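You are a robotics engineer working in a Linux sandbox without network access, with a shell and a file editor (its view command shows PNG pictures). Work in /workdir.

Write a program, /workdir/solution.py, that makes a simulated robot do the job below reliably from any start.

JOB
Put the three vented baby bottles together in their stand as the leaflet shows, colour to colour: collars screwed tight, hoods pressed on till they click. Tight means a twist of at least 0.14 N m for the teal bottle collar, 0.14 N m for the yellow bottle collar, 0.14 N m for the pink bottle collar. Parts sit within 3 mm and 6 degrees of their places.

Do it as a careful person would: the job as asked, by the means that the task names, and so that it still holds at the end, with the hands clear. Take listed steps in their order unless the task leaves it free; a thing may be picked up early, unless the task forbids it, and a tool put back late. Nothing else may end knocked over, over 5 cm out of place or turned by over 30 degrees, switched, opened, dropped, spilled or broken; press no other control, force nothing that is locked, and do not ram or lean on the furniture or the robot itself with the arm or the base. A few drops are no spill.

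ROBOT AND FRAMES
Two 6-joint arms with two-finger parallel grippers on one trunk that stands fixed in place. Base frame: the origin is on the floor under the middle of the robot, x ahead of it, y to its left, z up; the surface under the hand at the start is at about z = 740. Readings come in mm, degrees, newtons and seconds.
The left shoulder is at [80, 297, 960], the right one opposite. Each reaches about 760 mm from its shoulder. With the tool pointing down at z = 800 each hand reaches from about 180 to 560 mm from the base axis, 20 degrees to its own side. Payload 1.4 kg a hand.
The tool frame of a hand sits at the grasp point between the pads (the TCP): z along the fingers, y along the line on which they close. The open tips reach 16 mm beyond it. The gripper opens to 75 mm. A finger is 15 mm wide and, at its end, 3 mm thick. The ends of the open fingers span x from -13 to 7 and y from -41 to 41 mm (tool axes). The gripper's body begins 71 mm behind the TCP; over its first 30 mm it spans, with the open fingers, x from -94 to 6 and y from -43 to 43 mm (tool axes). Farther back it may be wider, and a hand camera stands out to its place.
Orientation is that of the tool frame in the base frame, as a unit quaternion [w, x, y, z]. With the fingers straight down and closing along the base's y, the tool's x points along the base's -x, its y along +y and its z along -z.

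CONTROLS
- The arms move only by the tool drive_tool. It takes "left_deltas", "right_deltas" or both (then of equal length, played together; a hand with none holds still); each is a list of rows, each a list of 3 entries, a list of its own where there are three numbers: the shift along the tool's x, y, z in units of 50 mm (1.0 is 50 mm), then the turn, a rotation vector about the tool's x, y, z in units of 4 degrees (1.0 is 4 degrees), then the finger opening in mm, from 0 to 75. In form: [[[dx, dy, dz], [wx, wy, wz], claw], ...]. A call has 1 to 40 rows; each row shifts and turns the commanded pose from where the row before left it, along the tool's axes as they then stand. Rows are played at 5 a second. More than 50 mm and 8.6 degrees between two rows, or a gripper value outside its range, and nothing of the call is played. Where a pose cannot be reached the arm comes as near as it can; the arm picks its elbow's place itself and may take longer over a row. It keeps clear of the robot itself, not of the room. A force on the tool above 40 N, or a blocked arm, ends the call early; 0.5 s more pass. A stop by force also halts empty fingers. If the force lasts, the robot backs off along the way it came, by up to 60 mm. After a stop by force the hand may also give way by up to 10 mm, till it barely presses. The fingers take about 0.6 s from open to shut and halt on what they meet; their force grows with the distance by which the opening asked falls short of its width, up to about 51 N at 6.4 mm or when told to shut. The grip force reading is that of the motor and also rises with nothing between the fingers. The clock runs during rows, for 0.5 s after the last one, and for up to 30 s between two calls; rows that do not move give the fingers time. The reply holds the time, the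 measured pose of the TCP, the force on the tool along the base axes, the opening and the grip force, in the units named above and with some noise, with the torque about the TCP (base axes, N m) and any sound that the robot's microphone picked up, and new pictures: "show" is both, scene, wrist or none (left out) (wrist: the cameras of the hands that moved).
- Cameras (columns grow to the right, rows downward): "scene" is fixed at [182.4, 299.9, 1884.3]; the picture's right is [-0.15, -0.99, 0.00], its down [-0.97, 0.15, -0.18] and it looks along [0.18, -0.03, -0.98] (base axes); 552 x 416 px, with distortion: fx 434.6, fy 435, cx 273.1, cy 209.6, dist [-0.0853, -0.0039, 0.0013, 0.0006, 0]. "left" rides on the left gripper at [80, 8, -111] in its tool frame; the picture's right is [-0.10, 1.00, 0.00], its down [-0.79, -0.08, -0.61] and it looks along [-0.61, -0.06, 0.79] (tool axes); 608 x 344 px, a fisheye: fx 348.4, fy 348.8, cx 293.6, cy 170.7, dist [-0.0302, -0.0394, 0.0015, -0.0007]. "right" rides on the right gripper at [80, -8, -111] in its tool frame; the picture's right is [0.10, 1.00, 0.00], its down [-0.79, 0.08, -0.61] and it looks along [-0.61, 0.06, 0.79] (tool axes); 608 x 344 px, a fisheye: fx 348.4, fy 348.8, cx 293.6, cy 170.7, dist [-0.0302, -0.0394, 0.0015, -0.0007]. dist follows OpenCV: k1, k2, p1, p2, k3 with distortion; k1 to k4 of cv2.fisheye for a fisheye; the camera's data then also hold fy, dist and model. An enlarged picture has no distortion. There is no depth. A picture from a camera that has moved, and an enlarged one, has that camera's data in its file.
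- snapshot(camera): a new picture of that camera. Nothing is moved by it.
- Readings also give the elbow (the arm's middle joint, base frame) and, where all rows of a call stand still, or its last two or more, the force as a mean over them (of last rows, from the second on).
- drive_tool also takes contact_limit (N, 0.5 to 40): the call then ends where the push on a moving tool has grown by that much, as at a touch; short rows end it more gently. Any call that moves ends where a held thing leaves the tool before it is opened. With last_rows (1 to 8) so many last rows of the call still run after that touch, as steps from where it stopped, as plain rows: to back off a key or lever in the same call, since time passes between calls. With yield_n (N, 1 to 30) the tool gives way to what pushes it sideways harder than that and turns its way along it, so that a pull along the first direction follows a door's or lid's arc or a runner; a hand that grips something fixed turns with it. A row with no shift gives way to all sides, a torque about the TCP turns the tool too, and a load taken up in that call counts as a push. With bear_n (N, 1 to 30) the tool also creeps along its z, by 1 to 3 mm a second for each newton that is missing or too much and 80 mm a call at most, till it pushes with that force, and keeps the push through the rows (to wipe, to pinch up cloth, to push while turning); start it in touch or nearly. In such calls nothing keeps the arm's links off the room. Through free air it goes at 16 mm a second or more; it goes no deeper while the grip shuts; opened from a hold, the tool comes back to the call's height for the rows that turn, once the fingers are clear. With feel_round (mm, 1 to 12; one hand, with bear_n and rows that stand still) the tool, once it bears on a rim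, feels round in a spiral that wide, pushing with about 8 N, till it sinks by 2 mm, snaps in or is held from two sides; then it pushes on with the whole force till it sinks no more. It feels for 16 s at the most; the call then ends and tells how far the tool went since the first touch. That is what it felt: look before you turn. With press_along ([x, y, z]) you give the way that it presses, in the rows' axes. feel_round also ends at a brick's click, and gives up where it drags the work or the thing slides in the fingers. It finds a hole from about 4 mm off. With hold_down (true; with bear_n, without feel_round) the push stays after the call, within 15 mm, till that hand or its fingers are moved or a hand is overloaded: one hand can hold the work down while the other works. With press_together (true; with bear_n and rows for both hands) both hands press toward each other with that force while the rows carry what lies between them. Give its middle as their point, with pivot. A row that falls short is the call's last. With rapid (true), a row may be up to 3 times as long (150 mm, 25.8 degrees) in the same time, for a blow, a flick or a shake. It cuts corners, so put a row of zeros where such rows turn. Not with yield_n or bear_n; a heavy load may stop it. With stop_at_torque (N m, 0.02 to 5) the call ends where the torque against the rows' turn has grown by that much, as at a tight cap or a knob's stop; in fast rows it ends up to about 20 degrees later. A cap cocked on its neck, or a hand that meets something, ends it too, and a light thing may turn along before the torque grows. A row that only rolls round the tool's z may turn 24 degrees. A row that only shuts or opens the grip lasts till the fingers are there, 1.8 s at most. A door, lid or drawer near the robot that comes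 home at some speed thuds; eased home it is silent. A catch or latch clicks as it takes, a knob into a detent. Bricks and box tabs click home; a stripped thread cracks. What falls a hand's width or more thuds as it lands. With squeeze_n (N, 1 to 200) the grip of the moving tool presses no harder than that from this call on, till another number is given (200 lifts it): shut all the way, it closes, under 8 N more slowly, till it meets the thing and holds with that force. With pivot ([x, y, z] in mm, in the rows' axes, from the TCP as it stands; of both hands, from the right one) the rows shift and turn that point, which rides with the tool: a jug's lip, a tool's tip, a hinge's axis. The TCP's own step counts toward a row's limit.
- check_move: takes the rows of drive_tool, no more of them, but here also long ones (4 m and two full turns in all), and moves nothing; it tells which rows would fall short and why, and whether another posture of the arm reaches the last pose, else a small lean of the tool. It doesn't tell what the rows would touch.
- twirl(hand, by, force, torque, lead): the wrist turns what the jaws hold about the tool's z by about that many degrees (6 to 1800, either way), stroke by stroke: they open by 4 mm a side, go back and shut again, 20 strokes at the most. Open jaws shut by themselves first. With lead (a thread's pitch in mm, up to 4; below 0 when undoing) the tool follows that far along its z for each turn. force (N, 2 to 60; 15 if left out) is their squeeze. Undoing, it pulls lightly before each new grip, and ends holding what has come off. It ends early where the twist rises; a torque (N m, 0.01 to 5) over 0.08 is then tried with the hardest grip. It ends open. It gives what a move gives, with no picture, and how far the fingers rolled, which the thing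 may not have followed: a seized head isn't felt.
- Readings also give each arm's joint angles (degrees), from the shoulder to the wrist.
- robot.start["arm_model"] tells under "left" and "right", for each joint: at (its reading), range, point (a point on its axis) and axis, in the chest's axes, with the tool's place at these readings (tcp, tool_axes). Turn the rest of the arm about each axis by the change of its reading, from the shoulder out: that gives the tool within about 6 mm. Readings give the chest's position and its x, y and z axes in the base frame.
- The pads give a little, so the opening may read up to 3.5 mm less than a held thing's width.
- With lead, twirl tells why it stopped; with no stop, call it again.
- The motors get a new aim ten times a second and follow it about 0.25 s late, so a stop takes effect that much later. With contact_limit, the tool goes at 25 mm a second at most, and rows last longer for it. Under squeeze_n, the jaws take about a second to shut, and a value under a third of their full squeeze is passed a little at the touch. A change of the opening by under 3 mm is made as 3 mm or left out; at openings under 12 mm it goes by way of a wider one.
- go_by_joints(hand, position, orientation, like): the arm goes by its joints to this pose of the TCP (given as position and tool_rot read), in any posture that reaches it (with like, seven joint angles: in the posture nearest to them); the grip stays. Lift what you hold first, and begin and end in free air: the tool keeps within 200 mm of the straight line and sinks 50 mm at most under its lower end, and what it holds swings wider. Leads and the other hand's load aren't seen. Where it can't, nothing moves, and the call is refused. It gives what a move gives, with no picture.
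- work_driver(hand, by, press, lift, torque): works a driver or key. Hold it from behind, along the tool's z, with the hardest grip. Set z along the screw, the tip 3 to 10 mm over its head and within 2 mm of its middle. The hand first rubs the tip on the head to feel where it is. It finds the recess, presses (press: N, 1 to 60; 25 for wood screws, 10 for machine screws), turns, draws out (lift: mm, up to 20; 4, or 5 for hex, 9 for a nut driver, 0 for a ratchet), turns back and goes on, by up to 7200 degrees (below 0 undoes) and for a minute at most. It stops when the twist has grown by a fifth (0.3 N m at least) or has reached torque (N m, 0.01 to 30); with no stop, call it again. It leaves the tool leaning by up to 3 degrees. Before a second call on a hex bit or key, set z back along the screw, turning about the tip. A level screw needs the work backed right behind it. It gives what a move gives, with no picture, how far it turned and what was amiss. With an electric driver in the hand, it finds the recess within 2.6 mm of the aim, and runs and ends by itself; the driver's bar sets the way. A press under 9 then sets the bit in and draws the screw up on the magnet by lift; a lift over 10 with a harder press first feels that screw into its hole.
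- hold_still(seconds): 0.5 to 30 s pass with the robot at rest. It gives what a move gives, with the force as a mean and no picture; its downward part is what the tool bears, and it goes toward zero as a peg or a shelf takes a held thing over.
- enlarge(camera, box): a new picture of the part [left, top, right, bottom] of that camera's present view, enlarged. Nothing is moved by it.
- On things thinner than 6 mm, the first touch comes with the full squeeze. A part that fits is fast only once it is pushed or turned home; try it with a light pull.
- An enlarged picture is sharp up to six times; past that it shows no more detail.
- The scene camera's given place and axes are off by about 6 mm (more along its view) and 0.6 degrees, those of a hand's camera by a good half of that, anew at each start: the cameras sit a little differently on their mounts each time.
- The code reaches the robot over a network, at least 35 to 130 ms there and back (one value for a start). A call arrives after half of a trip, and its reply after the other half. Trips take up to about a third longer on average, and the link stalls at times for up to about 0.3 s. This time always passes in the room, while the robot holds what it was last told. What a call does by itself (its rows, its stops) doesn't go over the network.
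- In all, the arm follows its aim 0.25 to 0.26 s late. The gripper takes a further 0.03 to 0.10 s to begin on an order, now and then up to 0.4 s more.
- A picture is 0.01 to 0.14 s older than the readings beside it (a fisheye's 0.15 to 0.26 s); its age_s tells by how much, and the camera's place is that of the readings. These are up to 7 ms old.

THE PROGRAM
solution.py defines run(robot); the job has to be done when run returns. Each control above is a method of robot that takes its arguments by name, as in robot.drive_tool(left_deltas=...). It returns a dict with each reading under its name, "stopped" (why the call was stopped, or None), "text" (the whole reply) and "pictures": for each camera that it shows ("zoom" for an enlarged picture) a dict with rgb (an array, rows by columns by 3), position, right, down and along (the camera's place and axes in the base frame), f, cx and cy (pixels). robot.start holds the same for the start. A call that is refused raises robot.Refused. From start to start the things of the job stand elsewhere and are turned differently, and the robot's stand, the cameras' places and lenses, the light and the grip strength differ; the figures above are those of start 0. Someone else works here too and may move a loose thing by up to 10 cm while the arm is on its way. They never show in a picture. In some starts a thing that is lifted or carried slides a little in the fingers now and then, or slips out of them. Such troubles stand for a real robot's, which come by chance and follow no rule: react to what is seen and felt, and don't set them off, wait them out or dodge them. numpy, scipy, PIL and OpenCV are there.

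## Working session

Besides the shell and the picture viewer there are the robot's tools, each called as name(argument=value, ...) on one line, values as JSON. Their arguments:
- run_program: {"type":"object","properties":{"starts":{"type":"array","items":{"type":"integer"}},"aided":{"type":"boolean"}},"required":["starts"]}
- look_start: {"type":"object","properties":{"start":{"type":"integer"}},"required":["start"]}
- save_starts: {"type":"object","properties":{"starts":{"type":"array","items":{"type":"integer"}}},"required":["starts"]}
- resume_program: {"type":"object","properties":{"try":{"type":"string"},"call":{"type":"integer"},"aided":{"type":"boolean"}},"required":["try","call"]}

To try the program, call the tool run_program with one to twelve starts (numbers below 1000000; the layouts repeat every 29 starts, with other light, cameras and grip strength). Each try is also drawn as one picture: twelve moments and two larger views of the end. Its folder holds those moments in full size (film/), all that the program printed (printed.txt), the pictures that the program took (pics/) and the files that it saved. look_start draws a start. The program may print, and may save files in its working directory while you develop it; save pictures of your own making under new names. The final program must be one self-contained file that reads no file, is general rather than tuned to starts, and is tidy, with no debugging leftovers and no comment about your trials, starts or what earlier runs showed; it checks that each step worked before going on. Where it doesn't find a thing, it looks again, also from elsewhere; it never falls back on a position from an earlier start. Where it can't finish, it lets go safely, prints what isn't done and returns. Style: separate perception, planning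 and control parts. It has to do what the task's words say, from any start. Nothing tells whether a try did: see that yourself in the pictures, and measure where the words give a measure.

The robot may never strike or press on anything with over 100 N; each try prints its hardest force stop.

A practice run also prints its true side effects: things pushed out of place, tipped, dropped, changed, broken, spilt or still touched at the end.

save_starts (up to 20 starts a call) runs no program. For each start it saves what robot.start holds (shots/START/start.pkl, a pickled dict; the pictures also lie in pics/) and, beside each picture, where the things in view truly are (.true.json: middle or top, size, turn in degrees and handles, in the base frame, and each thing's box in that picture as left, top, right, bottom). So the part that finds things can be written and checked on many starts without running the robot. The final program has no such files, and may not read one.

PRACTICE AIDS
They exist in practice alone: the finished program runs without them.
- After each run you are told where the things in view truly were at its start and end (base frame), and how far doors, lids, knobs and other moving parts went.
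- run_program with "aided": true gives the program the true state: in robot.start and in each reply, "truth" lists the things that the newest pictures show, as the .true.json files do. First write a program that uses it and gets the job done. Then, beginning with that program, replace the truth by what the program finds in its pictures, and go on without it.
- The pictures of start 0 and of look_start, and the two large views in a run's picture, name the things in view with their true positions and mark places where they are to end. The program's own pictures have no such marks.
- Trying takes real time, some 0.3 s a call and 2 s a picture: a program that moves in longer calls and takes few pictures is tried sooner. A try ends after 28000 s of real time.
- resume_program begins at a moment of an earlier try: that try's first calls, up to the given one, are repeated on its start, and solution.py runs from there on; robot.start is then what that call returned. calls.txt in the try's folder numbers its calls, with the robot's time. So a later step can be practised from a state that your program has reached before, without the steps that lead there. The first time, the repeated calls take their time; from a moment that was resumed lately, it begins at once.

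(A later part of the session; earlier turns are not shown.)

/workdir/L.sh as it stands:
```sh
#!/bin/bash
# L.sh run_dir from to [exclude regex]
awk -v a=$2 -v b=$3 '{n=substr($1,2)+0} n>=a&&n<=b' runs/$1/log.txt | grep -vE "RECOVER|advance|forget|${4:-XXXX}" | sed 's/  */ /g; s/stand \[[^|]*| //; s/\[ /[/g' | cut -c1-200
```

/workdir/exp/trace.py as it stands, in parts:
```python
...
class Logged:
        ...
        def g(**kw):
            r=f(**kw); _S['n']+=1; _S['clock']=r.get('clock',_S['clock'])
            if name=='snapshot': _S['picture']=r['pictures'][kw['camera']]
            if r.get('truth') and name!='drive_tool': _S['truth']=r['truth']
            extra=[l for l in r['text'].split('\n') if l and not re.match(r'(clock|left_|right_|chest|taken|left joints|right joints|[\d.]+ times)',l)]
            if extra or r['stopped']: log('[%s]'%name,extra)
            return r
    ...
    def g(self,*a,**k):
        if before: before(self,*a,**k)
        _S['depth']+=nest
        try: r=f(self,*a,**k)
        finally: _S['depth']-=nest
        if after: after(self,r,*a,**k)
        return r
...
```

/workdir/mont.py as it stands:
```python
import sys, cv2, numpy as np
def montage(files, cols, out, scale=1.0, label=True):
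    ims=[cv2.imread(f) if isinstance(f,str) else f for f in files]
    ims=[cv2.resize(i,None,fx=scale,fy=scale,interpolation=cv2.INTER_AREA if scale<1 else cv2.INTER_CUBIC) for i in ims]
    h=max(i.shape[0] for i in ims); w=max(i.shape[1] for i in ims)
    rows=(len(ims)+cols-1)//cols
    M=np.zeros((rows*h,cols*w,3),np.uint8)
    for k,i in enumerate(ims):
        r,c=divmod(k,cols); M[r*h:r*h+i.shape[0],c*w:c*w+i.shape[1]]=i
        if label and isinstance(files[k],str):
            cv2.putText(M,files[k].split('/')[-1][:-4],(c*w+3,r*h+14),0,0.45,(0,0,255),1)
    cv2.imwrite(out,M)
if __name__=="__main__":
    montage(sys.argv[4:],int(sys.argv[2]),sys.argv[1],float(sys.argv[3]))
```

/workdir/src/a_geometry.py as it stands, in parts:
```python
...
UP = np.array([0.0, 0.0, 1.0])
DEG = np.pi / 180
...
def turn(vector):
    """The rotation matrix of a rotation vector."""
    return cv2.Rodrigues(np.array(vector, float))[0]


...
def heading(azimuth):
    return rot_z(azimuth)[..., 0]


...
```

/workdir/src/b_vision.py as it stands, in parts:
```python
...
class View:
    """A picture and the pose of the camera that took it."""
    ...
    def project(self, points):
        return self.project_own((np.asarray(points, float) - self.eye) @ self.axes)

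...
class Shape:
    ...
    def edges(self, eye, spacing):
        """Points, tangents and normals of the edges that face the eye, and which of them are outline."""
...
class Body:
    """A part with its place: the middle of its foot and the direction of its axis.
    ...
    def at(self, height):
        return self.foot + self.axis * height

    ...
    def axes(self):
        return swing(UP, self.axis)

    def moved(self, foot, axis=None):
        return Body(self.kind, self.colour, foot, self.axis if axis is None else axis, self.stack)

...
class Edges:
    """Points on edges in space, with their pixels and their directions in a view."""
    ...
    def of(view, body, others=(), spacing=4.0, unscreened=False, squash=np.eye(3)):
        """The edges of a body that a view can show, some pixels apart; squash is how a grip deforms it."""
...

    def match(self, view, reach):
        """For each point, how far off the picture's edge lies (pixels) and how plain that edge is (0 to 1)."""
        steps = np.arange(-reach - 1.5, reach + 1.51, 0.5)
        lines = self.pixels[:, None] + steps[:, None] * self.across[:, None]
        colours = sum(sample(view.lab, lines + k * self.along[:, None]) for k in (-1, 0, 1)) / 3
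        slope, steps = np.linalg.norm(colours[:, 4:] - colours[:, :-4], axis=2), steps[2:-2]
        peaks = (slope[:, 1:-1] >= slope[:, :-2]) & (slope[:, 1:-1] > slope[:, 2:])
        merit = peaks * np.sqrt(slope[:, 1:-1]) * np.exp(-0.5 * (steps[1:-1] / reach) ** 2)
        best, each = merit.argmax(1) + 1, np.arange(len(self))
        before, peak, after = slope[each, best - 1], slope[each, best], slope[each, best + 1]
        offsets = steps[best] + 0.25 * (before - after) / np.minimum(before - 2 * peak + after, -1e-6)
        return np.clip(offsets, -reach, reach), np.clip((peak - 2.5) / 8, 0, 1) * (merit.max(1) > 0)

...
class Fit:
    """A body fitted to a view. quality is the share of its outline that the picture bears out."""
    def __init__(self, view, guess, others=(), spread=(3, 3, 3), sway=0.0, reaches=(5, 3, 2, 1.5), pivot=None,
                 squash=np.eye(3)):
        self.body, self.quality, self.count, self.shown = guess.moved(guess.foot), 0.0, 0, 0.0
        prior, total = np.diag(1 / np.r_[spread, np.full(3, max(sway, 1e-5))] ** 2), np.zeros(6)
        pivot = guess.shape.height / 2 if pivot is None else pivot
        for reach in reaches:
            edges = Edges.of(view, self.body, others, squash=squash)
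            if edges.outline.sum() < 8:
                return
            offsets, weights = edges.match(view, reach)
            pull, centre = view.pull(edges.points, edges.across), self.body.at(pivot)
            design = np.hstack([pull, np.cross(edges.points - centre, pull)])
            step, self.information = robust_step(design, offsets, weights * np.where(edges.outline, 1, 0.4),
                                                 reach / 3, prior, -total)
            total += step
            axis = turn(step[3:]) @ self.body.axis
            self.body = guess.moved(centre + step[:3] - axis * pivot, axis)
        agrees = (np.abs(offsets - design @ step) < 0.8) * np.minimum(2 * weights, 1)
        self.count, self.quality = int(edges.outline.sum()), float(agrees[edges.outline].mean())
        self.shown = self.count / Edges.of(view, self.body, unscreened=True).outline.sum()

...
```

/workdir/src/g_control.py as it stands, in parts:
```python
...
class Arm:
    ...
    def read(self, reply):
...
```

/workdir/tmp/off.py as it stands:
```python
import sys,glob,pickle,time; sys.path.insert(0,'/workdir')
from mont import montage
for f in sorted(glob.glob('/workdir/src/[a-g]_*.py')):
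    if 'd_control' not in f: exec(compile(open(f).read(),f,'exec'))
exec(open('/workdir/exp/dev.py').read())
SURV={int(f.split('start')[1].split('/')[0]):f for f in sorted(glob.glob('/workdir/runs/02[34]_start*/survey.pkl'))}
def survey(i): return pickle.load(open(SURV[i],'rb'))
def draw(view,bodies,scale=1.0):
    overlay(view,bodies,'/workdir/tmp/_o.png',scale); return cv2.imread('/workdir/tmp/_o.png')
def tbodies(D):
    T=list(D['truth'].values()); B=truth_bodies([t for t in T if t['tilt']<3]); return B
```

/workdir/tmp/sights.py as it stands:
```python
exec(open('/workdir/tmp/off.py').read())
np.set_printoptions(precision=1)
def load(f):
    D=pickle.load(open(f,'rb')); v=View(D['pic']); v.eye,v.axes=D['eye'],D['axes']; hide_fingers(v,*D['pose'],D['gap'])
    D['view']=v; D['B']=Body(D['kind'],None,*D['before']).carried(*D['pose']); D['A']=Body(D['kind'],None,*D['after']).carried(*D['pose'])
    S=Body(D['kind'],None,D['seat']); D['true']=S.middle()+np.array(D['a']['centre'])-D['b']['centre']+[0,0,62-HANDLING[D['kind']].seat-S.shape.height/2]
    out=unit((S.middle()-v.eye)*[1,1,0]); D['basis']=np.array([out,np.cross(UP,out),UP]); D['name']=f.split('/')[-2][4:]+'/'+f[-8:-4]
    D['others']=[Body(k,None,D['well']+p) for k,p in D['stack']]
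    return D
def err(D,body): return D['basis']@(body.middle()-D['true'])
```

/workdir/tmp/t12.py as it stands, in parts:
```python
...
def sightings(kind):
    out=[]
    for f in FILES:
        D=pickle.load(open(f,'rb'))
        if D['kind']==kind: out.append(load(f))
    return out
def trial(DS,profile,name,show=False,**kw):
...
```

```bash
cd /workdir && ls runs/030_start0/pics | grep png | awk -F_ '$1>160 && $1<200' | tr '\n' ' '; grep -n "snapshot" runs/030_start0/calls.txt | sed -n '40,52p' | cut -c1-120; cat runs/030_start0/pics/$(ls runs/030_start0/pics | grep json | sed -n 30p)
```

```text
161_left.png 164_left.png 173_left.png 175_left.png 177_left.png 183_left.png 189_left.png 191_left.png 196_left.png 198_left.png 128:128 243.1 s snapshot
131:131 247.7 s snapshot
133:133 251.3 s snapshot
136:136 254.3 s snapshot
144:144 272.6 s snapshot
146:146 275.9 s snapshot
148:148 279.7 s snapshot
153:153 289.6 s snapshot
158:158 299.3 s snapshot
160:160 301.7 s snapshot
165:165 311.6 s snapshot
167:167 314.2 s snapshot
170:170 319.1 s snapshot
{"position": [403.5, 335.0, 955.6], "right": [0.894, 0.4477, -0.0183], "down": [0.3146, -0.5982, 0.737], "along": [0.319, -0.6646, -0.6757], "f": 348.4, "cx": 293.6, "cy": 170.7, "fy": 348.8, "dist": [-0.0302, -0.0394, 0.0015, -0.0007], "model": "fisheye", "age_s": 0.231}
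```

```bash
cd /workdir && cat > tmp/t14.py <<'EOF'
exec(open('/workdir/tmp/sights.py').read())
import json
def nearby(run,n,ref):
    D=load('/workdir/runs/%s/s%04d.pkl'%(run,ref)); f=glob.glob('/workdir/runs/%s/pics/%03d_*.png'%(run,n+3))[0]
    p=json.load(open(f[:-4]+'.json')); p['rgb']=cv2.imread(f)[...,::-1].copy(); v=View(p); v0=View(D['pic'])
    dR=v0.axes.T@D['view'].axes; dp=(D['view'].eye-v0.eye)@v0.axes
    v.eye,v.axes=v.eye+v.axes@dp,v.axes@dR
    return v,D
v,D=nearby('030_start0',170,167)
bottle=D['others'][0]; F=Fit(v,bottle,[],(3,3,2)); print(F.quality,F.body.foot-bottle.foot); bottle=F.body
seat=Body('vent',None,bottle.at(36)); ims=[]
starts=[np.zeros(3)]+[t*DEG*heading(k*45*DEG) for t in (10,) for k in range(8)]
for vec in starts:
    axis=turn(vec)@UP; g=seat.moved(seat.at(68)+UP*np.linalg.norm(vec)*14-68*axis,axis); o=[]
    for it in range(3):
        F=Fit(v,g,[bottle],(2,2,3),4*DEG,pivot=68); g=F.body; o.append('q%.2f ax%s d%s'%(F.quality,g.axis[:2]/DEG,g.at(68)-seat.at(68)))
    print(vec/DEG,*o)
    c=v.project(seat.at(70)).astype(int); s=5; x0,y0=c[0]-50,c[1]-50
    im=cv2.resize(v.rgb[y0:y0+100,x0:x0+100,::-1],None,fx=s,fy=s,interpolation=cv2.INTER_CUBIC)
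    for u in Edges.of(v,g,[bottle],2).pixels: cv2.circle(im,tuple(np.round(((u-[x0,y0]+.5)*s-.5)).astype(int)),1,(0,0,255),-1)
    ims.append(im)
cv2.imwrite('/workdir/tmp/o.png',np.hstack([ims[0],ims[3],ims[7]]))
EOF
python3 tmp/t14.py
```

```text
0.7148991823196411 [-0.8 -2.1 -0.2]
[0. 0. 0.] q0.47 ax[ 4.3 -3.2] d[-0.2 -0.5 -0.6] q0.45 ax[ 5.  -3.5] d[-0.3 -0.4 -0.5] q0.45 ax[ 5.1 -3.6] d[-0.5 -0.4 -0.4]
[10.  0.  0.] q0.39 ax[ 2.  -6.4] d[-0.8 -0.1  0.2] q0.47 ax[ 4.4 -4.3] d[-0.8 -0.3 -0.1] q0.45 ax[ 5.1 -3.8] d[-0.8 -0.3 -0.1]
[7.1 7.1 0. ] q0.44 ax[ 5.5 -4.7] d[-0.9 -0.1  0.4] q0.49 ax[ 4.9 -3.9] d[-1.  -0.2  0.1] q0.48 ax[ 4.9 -3.6] d[-1.  -0.2  0.1]
[ 0. 10.  0.] q0.42 ax[10.9 -2.2] d[-0.7  0.   1.2] q0.46 ax[ 6.4 -3.1] d[-1.3 -0.1  0.5] q0.51 ax[ 5.3 -3.4] d[-1.4 -0.1  0.3]
[-7.1  7.1  0. ] q0.34 ax[9.6 2.2] d[-0.2  0.7  0.8] q0.38 ax[9.  0.2] d[-0.4  0.6  0.6] q0.48 ax[ 5.8 -2.7] d[-1.  -0.2  0.2]
[-10.   0.   0.] q0.31 ax[4.  6.1] d[-0.4  0.5  0.1] q0.43 ax[ 5.5 -1. ] d[-0.7 -0.  -0. ] q0.47 ax[ 5.3 -3.2] d[-0.9 -0.2 -0. ]
[-7.1 -7.1  0. ] q0.29 ax[0.8 1.6] d[-1.1  0.1 -0.3] q0.47 ax[ 4.5 -2.7] d[-1.  -0.2 -0. ] q0.51 ax[ 4.8 -3.5] d[-1.  -0.2  0. ]
[ -0. -10.   0.] q0.29 ax[-12.7  -1.4] d[ 0.2 -0.3  3.7] q0.33 ax[-13.5  -2.3] d[ 0.2 -0.2  3.7] q0.39 ax[-13.8  -3.9] d[0.2 0.1 3.7]
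[ 7.1 -7.1  0. ] q0.41 ax[-3.2 -8.2] d[-0.4 -0.   0.4] q0.37 ax[ 1.7 -5.9] d[-0.3 -0.4 -0.4] q0.46 ax[ 4.4 -4.2] d[-0.3 -0.4 -0.5]
```

View /workdir/tmp/o.png

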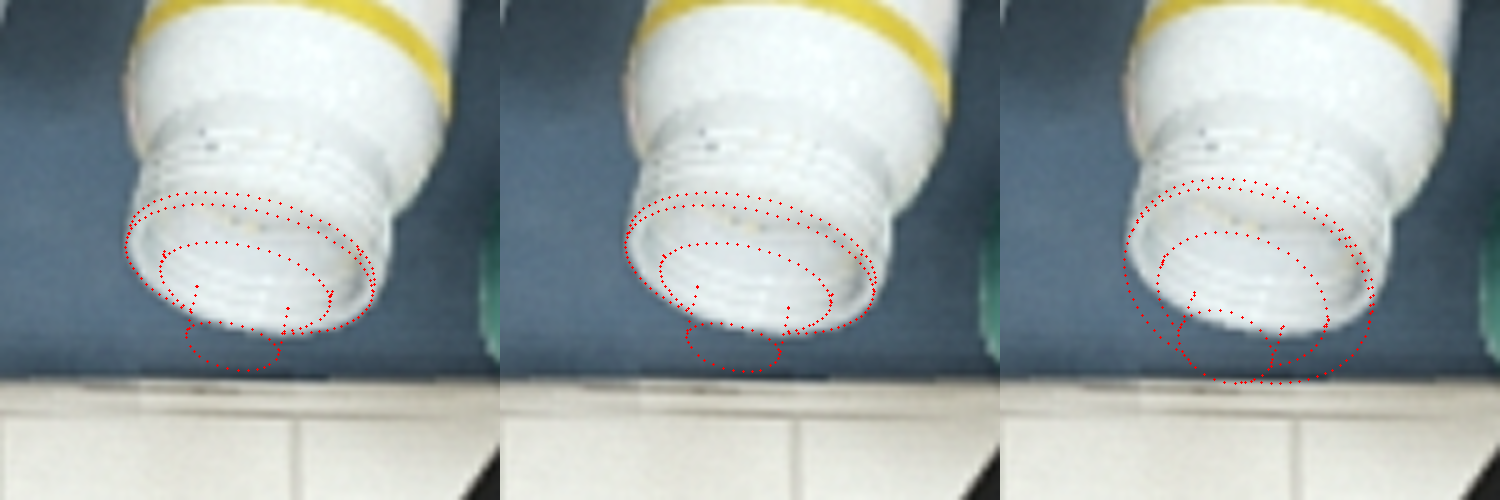

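```bash
cd /workdir && sed -i 's/(run,n+3)/(run,n)/; s/030_start0.,170,167/030_start0'"'"',201,167/' tmp/t14.py && python3 tmp/t14.py
```

```text
Traceback (most recent call last):
  File "/workdir/tmp/t14.py", line 9, in <module>
    v,D=nearby('030_start0',201,167)
        ~~~~~~^^^^^^^^^^^^^^^^^^^^^^
  File "/workdir/tmp/t14.py", line 4, in nearby
    D=load('/workdir/runs/%s/s%04d.pkl'%(run,ref)); f=glob.glob('/workdir/runs/%s/pics/%03d_*.png'%(run,n))[0]
                                                      ~~~~~~~~~~~~~~~~~~~~~~~~~~~~~~~~~~~~~~~~~~~~~~~~~~~~~^^^
IndexError: list index out of range
```

View /workdir/tmp/o.png

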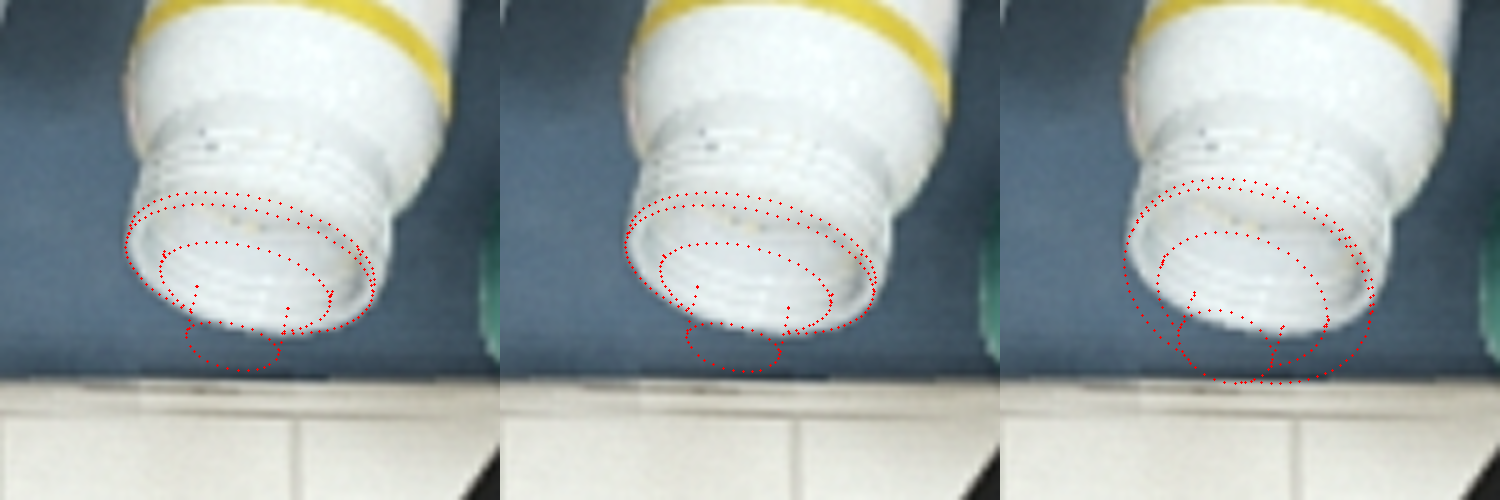

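```bash
cd /workdir && N=$(ls runs/030_start0/pics | grep png | awk -F_ '$1+0>198 && $1+0<215' | sort -n | head -1 | cut -c1-3); echo $N; sed -i "s/,201,167/,$N,167/" tmp/t14.py && python3 tmp/t14.py
```

```text
202
0.7250550389289856 [-0.4  0.3  1.7]
[0. 0. 0.] q0.78 ax[ 5.5 -0.4] d[-0.1 -0.1 -0.2] q0.75 ax[ 5.9 -0.5] d[-0.4  0.   0.1] q0.75 ax[ 6.  -0.6] d[-0.6  0.   0.3]
[10.  0.  0.] q0.51 ax[ 5.4 -4.6] d[-0.8  0.   1. ] q0.74 ax[ 6.1 -0.9] d[-1.1  0.1  0.8] q0.77 ax[ 6.2 -0.7] d[-1.   0.1  0.7]
[7.1 7.1 0. ] q0.63 ax[ 7.  -3.1] d[-1.4  0.1  1.5] q0.75 ax[ 6.6 -0.8] d[-1.5  0.1  1.2] q0.77 ax[ 6.3 -0.7] d[-1.2  0.1  1. ]
[ 0. 10.  0.] q0.58 ax[11.6 -0.8] d[-0.3  0.1  1.1] q0.75 ax[ 7.  -0.8] d[-1.2  0.1  1. ] q0.77 ax[ 6.3 -0.7] d[-1.1  0.1  0.9]
[-7.1  7.1  0. ] q0.59 ax[11.4  0.1] d[-0.1 -0.   0.9] q0.49 ax[ 8.9 -1.7] d[-0.9  0.1  1.1] q0.74 ax[ 6.6 -0.7] d[-1.3  0.1  1. ]
[-10.   0.   0.] q0.76 ax[5.3 0.7] d[-0.4 -0.1  0.2] q0.75 ax[ 6.  -0.4] d[-0.6  0.   0.3] q0.75 ax[ 6.  -0.6] d[-0.7  0.   0.4]
[-7.1 -7.1  0. ] q0.73 ax[4.  0.8] d[ 0.  -0.2  0. ] q0.79 ax[ 5.8 -0.4] d[-0.3 -0.   0. ] q0.75 ax[ 6.  -0.5] d[-0.5  0.   0.2]
[ -0. -10.   0.] q0.65 ax[ 3.  -0.4] d[ 0.2 -0.  -0.1] q0.78 ax[ 5.7 -0.5] d[-0.2 -0.  -0.1] q0.75 ax[ 5.9 -0.5] d[-0.5  0.   0.2]
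[ 7.1 -7.1  0. ] q0.77 ax[ 4.5 -1.3] d[-0.   0.1 -0. ] q0.78 ax[ 5.9 -0.6] d[-0.4  0.   0.1] q0.75 ax[ 6.  -0.6] d[-0.6  0.   0.3]
```

View /workdir/tmp/o.png

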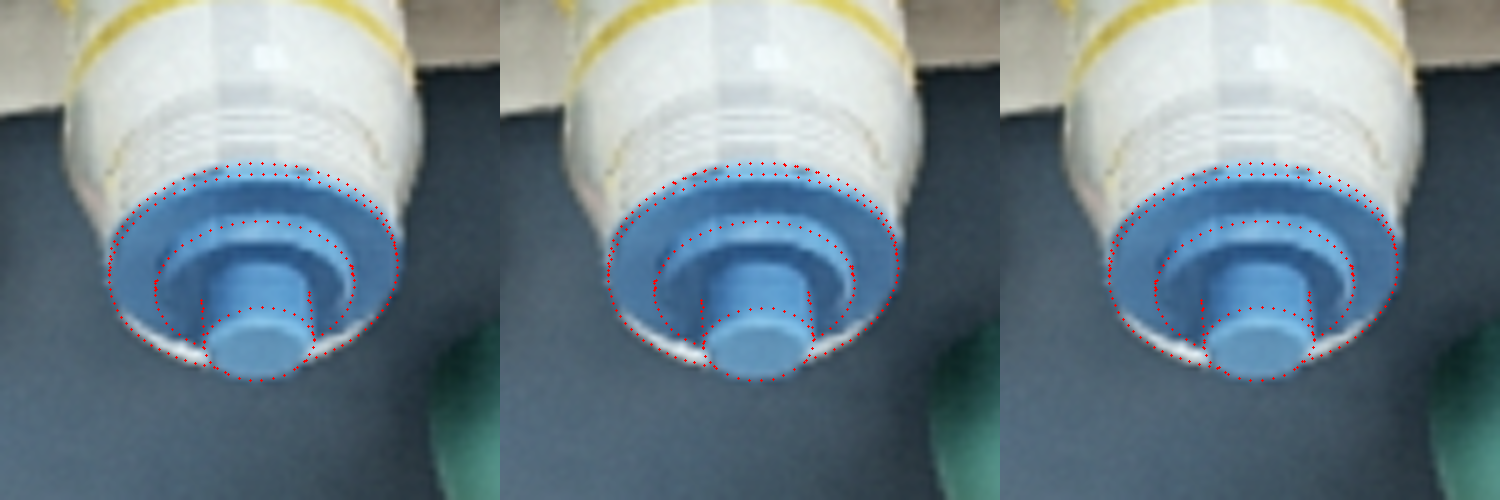

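```bash
cd /workdir && cp -r src src_032 && python3 - <<'EOF'
p='src/b_vision.py'; s=open(p).read()
s=s.replace('''    def match(self, view, reach):
        """For each point, how far off the picture's edge lies (pixels) and how plain that edge is (0 to 1)."""
''','''    def match(self, view, reach, one_tint=False):
        """For each point, how far off the picture's edge lies (pixels) and how plain that edge is (0 to 1).

        With one_tint, an outline prefers edges that have the same colour on their inner side as the rest of it.
        """
''')
s=s.replace('''        best, each = merit.argmax(1) + 1, np.arange(len(self))
''','''        if one_tint:
            strangeness = np.linalg.norm(colours[:, :-6, 1:] - np.median(colours[self.outline, 0, 1:], axis=0), axis=2)
            merit *= 0.3 + 0.7 * np.exp(-(strangeness * self.outline[:, None] / 20) ** 2)
        best, each = merit.argmax(1) + 1, np.arange(len(self))
''')
s=s.replace("offsets, weights = edges.match(view, reach)\n            pull, centre","offsets, weights = edges.match(view, reach, one_tint=True)\n            pull, centre")
open(p,'w').write(s)
EOF
python3 tmp/t14.py; cat > tmp/t15.py <<'EOF'
exec(open('/workdir/tmp/t12.py').read().split("if __name__")[0])
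m=Edges.match
for kind in ('vent','teat','collar','hood'):
    DS=[D for D in sightings(kind) if D['a']['tilt']<5 and np.linalg.norm(err(D,D['A']))<6 and D['A'].foot[2]-D['seat'][2]<25]
    Edges.match=lambda s,v,r,one_tint=False:m(s,v,r); trial(DS,None,kind+' plain')
    Edges.match=m; trial(DS,None,kind+' tint ')
EOF
python3 tmp/t15.py
```

```text
0.7291206121444702 [-0.4  0.3  1.7]
[0. 0. 0.] q0.78 ax[ 5.5 -0.4] d[-0.1 -0.1 -0.2] q0.75 ax[ 5.9 -0.5] d[-0.4  0.   0.1] q0.62 ax[ 7.7 -1.8] d[-0.7  0.3 -0.1]
[10.  0.  0.] q0.75 ax[ 5.4 -1.7] d[-0.7  0.2  0.6] q0.61 ax[ 8.1 -2.2] d[-1.   0.4  0.1] q0.68 ax[10.3 -3.1] d[-1.5  0.6 -0.1]
[7.1 7.1 0. ] q0.62 ax[ 9.1 -5.4] d[-1.1  0.8  0.3] q0.61 ax[10.8 -3.6] d[-1.5  0.6  0.1] q0.64 ax[11.6 -3.2] d[-2.   0.6  0.4]
[ 0. 10.  0.] q0.62 ax[11.7 -3.5] d[-1.5  0.6  0.1] q0.65 ax[11.6 -3.3] d[-2.   0.6  0.4] q0.63 ax[11.9 -3.2] d[-2.3  0.6  0.7]
[-7.1  7.1  0. ] q0.59 ax[11.5  0.3] d[-0.2 -0.1  0.9] q0.61 ax[11.1 -2.9] d[-1.2  0.5 -0.1] q0.63 ax[11.4 -3.3] d[-1.8  0.6  0.1]
[-10.   0.   0.] q0.75 ax[5.5 0.5] d[-0.5 -0.1  0.3] q0.68 ax[ 6.6 -1.2] d[-0.6  0.2  0.1] q0.63 ax[ 9.  -2.6] d[-1.   0.5 -0.3]
[-7.1 -7.1  0. ] q0.72 ax[4.  0.9] d[ 0.  -0.2 -0. ] q0.77 ax[ 5.8 -0.4] d[-0.3 -0.   0. ] q0.76 ax[ 5.9 -0.5] d[-0.5  0.   0.2]
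[ -0. -10.   0.] q0.61 ax[ 1.8 -0.2] d[ 0.2 -0.   0.1] q0.78 ax[ 5.6 -0.4] d[-0.1 -0.1 -0.2] q0.75 ax[ 5.9 -0.5] d[-0.4  0.   0.1]
[ 7.1 -7.1  0. ] q0.69 ax[ 3.9 -1.5] d[ 0.1  0.1 -0. ] q0.78 ax[ 5.8 -0.6] d[-0.3 -0.  -0. ] q0.64 ax[ 7.1 -1.3] d[-0.7  0.2 -0. ]
vent plain 60 mean [ 0.7  0.5 -0.  -0.4 86.3 -0.1] std [1.5 1.4 0.4 0.9 4.9 0.8] max 5.4
vent tint  60 mean [ 0.7  0.6 -0.  -0.4 86.4 -0.1] std [1.6 1.5 0.4 0.9 4.9 0.8] max 5.7
teat plain 70 mean [ 0.7  0.2 -0.1 -0.9 90.3 -0.3] std [ 1.2  0.8  0.4  1.  11.3  1.5] max 2.5
teat tint  70 mean [ 0.7  0.2 -0.1 -0.9 89.6 -0.2] std [ 1.2  0.8  0.4  1.  11.8  1.5] max 2.1
collar plain 32 mean [ 0.2  0.   0.  -0.2 91.2  0. ] std [0.6 0.4 0.5 0.5 5.4 0.5] max 0.9
collar tint  32 mean [ 0.2  0.   0.  -0.3 91.2  0. ] std [0.6 0.4 0.5 0.5 5.2 0.5] max 0.9
hood plain 34 mean [ 1.1  0.7  0.2 -1.1 77.4  0.3] std [1.  0.6 0.4 1.3 8.1 0.9] max 2.3
hood tint  34 mean [ 1.2  0.7  0.2 -1.2 77.7  0.4] std [1.  0.6 0.4 1.3 7.9 0.9] max 2.4
```

```bash
cd /workdir && cp src_032/b_vision.py src/ && grep -h -A2 onseat runs/03[02]_start*/log.txt | grep -E "onseat|truth" | sed 's/  */ /g; s/stand \[[^|]*| //; s/bottle \[[^|]*| //; s/\[ /[/g' | awk '/onseat/{if(l)print l; l=$0} /truth/{n=split($0,a,"|"); print l, "||", a[n]; l=""}' | cut -c1-150 | head -70
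```

```text
#54 107s onseat pink bottle q0.86 n127 d [-0.3 -0.4 1.5] ax [-0.2 0.1]  || #54 107s truth: bottle [451 324 802] t0 z748.0
#78 149s onseat yellow bottle q0.77 n143 d [-0.1 -0.1 1. ] ax [-0. 0.2]  || #78 149s truth: bottle [445 245 802] t0 z748.0
#103 195s onseat teal bottle q0.83 n128 d [0.1 -0.4 0.4] ax [-0. 0.2]  || #103 195s truth: bottle [438 165 802] t0 z748.0
#131 248s onseat vent q0.79 n78 d [0.1 -0.5 -0.9] ax [-0.6 0.4]  || #131 248s truth: tube [451 324 827] t0 z784.0
#170 319s onseat vent q0.77 n73 d [-0.1 -0. -0.2] ax [5.5 -0.5]  || #170 319s truth: tube [436 246 831] t13 z784.0
#199 370s onseat vent q0.86 n71 d [-0.1 -0.3 -0.9] ax [-0.3 0.1]  || #199 370s truth: tube [444 245 827] t0 z784.0
#228 431s onseat vent q0.84 n73 d [-0.9 0.3 0.2] ax [0. 0.2]  || #228 431s truth: tube [437 166 827] t0 z784.0
#287 533s onseat teat q0.85 n82 d [-0.2 -0.7 0.8] ax [-0.4 0.1]  ||  tube [451 324 827] t0 z784.0
#322 596s onseat teat q0.77 n85 d [-0.8 -0.1 0.3] ax [-0. 0.3]  ||  teat [444 245 878] t0 z858.0
#346 638s onseat teat q0.90 n81 d [-1. 0.5 0.1] ax [0. 0.1]  ||  teat [436 166 878] t0 z858.0
#372 687s onseat pink collar q0.96 n100 d [0.1 0.3 -0.4] ax [0.6 -0.4]  ||  collar [450 324 859] t0 z849.0
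#446 854s onseat pink capped q0.90 n168 d [-0.5 -0.2 1. ] ax [0.1 0.4] FAILED
#448 857s onseat pink capped q0.94 n148 d [-1.2 -0.7 1.5] ax [0.3 0.5] FAILED
#450 860s onseat pink capped q0.89 n117 d [0.1 0.2 -0.1] ax [0.1 0.4] FAILED
#452 862s onseat pink capped q0.91 n113 d [0.1 -0. -0.1] ax [0.8 0.6] FAILED ||  collar [451 325 855] t0 z844.0
#513 990s onseat yellow collar q0.88 n110 d [0.2 0.1 -0.1] ax [-0.5 -0.6]  ||  collar [444 245 859] t0 z849.0
#685 1394s onseat yellow capped q0.78 n152 d [0.3 1.6 0.4] ax [0.3 -0.3] FAILED
#687 1397s onseat yellow capped q0.86 n150 d [0.3 0.5 0.6] ax [0.2 -0.2] FAILED
#689 1401s onseat yellow capped q0.90 n134 d [0.4 0.8 0.2] ax [0.4 -0.6] FAILED
#691 1405s onseat yellow capped q0.94 n126 d [0.4 -0.1 0.8] ax [0.1 -0. ] FAILED ||  collar [445 246 855] t0 z844.0
#753 1563s onseat teal collar q0.84 n106 d [0. 0.1 -0.1] ax [0.5 -0.1]  ||  collar [436 166 859] t0 z849.0
#54 108s onseat teal bottle q0.76 n139 d [0.7 -0. 0.3] ax [0.1 0. ]  || #54 108s truth: bottle [441 39 802] t0 z748.0
#79 153s onseat yellow bottle q0.66 n143 d [-0.3 0.2 1. ] ax [0.1 -0.1]  || #79 153s truth: bottle [361 34 802] t0 z748.0
#103 195s onseat pink bottle q0.74 n147 d [1.2 0.5 1.1] ax [-0.4 0.2]  || #103 195s truth: bottle [282 30 802] t0 z748.0
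#137 265s onseat vent q0.82 n78 d [-0.4 0.8 -0.2] ax [0.1 1.1]  || #137 265s truth: tube [441 39 827] t0 z784.0
#169 327s onseat vent q0.77 n72 d [0.5 -0.5 -2.2] ax [-1.7 1.9]  || #169 327s truth: tube [361 34 827] t0 z784.0
#197 381s onseat vent q0.75 n70 d [0.2 0.3 -1.1] ax [-0.6 0.6]  ||  bottle [282 30 802] t0 z748.0
#264 506s onseat teat q0.95 n97 d [0.2 0.7 0.7] ax [0.8 -0.2]  ||  teat [442 39 878] t0 z858.0
#287 550s onseat teat q0.77 n83 d [0.8 0.9 -1.2] ax [-0.5 -0.8]  ||  tube [361 34 827] t0 z784.0
#318 608s onseat teat q0.75 n85 d [-0.4 0.9 -0.5] ax [0.2 -0.2]  ||  bottle [282 30 802] t0 z748.0
#345 662s onseat teal collar q0.79 n109 d [0.3 -0.1 -0.5] ax [0.2 -0.2]  ||  collar [440 40 859] t0 z849.0
#423 845s onseat teal capped q0.80 n171 d [-1.3 0.3 0.4] ax [0.5 0.1] FAILED
#425 847s onseat teal capped q0.80 n146 d [-0.2 0.7 -0.5] ax [0.5 0. ] FAILED
#427 850s onseat teal capped q0.91 n127 d [-0.2 0.4 0.3] ax [0. 0.5] FAILED
#429 853s onseat teal capped q0.88 n116 d [-0.2 0. 0.3] ax [0.2 0.3] FAILED ||  collar [440 39 855] t0 z844.0
#489 977s onseat yellow collar q0.88 n109 d [0.2 -0.2 -0.4] ax [0.4 -0. ]  ||  collar [360 36 859] t0 z849.0
#53 107s onseat pink bottle q0.87 n131 d [-0.4 -0.6 1.7] ax [-0.3 0.2]  || #53 107s truth: bottle [451 324 802] t0 z748.0
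#77 148s onseat yellow bottle q0.80 n142 d [-0.1 -0.1 1.2] ax [0. 0.2]  || #77 148s truth: bottle [445 245 802] t0 z748.0
#100 189s onseat teal bottle q0.83 n127 d [-0.3 -0.1 0.7] ax [0. 0.1]  || #100 189s truth: bottle [438 165 802] t0 z748.0
#123 230s onseat vent q0.81 n72 d [-0.4 0.2 -0.7] ax [-0.6 0.8]  || #123 230s truth: tube [450 325 827] t0 z784.0
#149 278s onseat vent q0.81 n72 d [-0.6 -0. -0.4] ax [-0.1 0.1]  || #149 278s truth: tube [444 245 827] t0 z784.0
#181 347s onseat vent q0.91 n72 d [-0.5 0.1 0.2] ax [-0.3 0.4]  || #181 347s truth: tube [438 166 827] t0 z784.0
#202 384s onseat teat q0.81 n85 d [-1. 0.2 1.1] ax [-0.2 0.2]  ||  tube [450 324 827] t0 z784.0
#223 422s onseat teat q0.82 n85 d [-1. 0. -0.1] ax [-0.2 0.2]  ||  teat [443 245 878] t0 z858.0
#248 466s onseat teat q0.89 n83 d [-0.2 0.4 0.7] ax [-0.3 0.1]  ||  teat [437 166 878] t0 z858.0
#273 512s onseat pink collar q0.87 n100 d [0. 0.2 -0.3] ax [0.5 -0.5]  ||  collar [450 325 859] t0 z849.0
#351 690s onseat pink capped q0.89 n169 d [-1.7 -1.5 1.4] ax [0.2 0.1]  ||  collar [450 324 855] t0 z844.0
#374 730s onseat yellow collar q0.82 n109 d [0. 0.1 -0.1] ax [0.1 -0.4]  ||  collar [443 245 859] t0 z849.0
#451 908s onseat yellow capped q0.87 n160 d [-1.4 -0.7 0.8] ax [0.2 0.5]  ||  collar [444 245 855] t0 z844.0
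#472 945s onseat teal collar q0.83 n106 d [-0.1 -0.3 -0.5] ax [0.4 -0.1]  ||  collar [435 165 859] t0 z849.0
#546 1116s onseat teal capped q0.80 n168 d [-1.5 0.5 0.3] ax [0.5 -0.1]  ||  collar [435 165 855] t0 z844.0
#575 1163s onseat pink hood q0.86 n94 d [-0.2 0. -1.9] ax [0. 0.2]  ||  hood [450 324 881] t0 z858.0
#604 1212s onseat yellow hood q0.86 n88 d [0.8 -0.3 -3. ] ax [1.4 0.1]  ||  hood [443 245 881] t0 z858.0
#633 1259s onseat teal hood q1.00 n94 d [-0.2 0.4 -1.1] ax [-0.4 0.8]  ||  hood [435 165 881] t0 z858.0
#52 104s onseat teal bottle q0.79 n138 d [0.7 0.1 0.3] ax [0.1 -0. ]  || #52 104s truth: bottle [441 39 802] t0 z748.0
#79 154s onseat yellow bottle q0.65 n143 d [0.3 0.2 1.4] ax [-0.1 0.1]  || #79 154s truth: bottle [361 34 802] t0 z748.0
#103 195s onseat pink bottle q0.92 n133 d [0.8 0.7 0.6] ax [-0. -0.]  || #103 195s truth: bottle [282 30 802] t0 z748.0
#126 238s onseat vent q0.77 n78 d [0.2 -0.7 -1.8] ax [-1.1 0.7]  || #126 238s truth: tube [441 38 827] t0 z784.0
#156 295s onseat vent q0.80 n75 d [-0.3 0.2 -0.9] ax [-0.4 0.5]  || #156 295s truth: tube [361 35 827] t0 z784.0
#183 346s onseat vent q0.77 n74 d [-0.2 0.5 -0.5] ax [-0.1 0.1]  ||  bottle [282 30 802] t0 z748.0
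#212 403s onseat teat q0.82 n91 d [-0.3 0.1 -0.2] ax [-0. -0.2]  ||  teat [441 38 878] t0 z858.0
#235 440s onseat teat q0.78 n85 d [-0.7 0.6 -0.5] ax [-0.8 -0.7]  ||  teat [361 35 878] t0 z858.0
#260 484s onseat teat q0.72 n85 d [-1.2 -0.8 1.2] ax [0.3 0.3]  ||  bottle [282 30 802] t0 z748.0
#291 548s onseat teal collar q0.76 n114 d [0.1 -0.1 0.1] ax [0.1 0.2]  ||  collar [440 40 859] t0 z849.0
#375 744s onseat teal capped q0.82 n163 d [-0.4 1.1 -0. ] ax [0.4 -0.2]  ||  collar [440 39 855] t0 z844.0
#399 785s onseat yellow collar q0.91 n109 d [0. -0.1 -0.2] ax [0.4 -0.1]  ||  collar [360 36 859] t0 z849.0
#477 977s onseat yellow capped q0.80 n164 d [-0.6 -1. 0.5] ax [0.2 0.2]  ||  collar [360 34 855] t0 z844.0
#502 1020s onseat pink collar q0.80 n105 d [0. 0.8 -1.1] ax [0.4 -0.7]  ||  collar [281 29 859] t0 z849.0
#586 1228s onseat pink capped q0.77 n175 d [0.5 -0.8 -0.1] ax [0.2 0.3]  ||  collar [281 30 855] t0 z844.0
#626 1301s onseat teal hood q0.91 n98 d [-0.5 -0.3 -1.2] ax [-1. -1.8]  ||  hood [439 39 881] t0 z858.0
```

```bash
cd /workdir && ./L.sh 032_start12 261 278; ls runs/032_start12/v02[67]*; python3 mont.py tmp/o.png 2 1.2 runs/032_start12/v026[5-9].jpg runs/032_start12/v027[0-6].jpg
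```

```text
#269 508s settle x2 step mm [-1.1 -0.5 1.4]
#271 511s gap 49.0
#272 513s INSERT left teal well@[439.5 37.1 739.7]
#276 520s held q [29 87 86 39 38] d [-4. 0.1 -1.6] ang 0.2 
#276 520s sight collar lean 15 est [7.3 1.5 66.1] tilt [-1.1 0.1] ERR [-0.8 0.2 0.1] truetilt 2 q88
#278 523s sight collar lean 15 est [1.6 1.2 13.6] tilt [-0.2 -0. ] ERR [-0.6 0.7 -0.4] truetilt 1 q91
runs/032_start12/v0260.jpg
runs/032_start12/v0263.jpg
runs/032_start12/v0266.jpg
runs/032_start12/v0274.jpg
runs/032_start12/v0276.jpg
runs/032_start12/v0278.jpg
```

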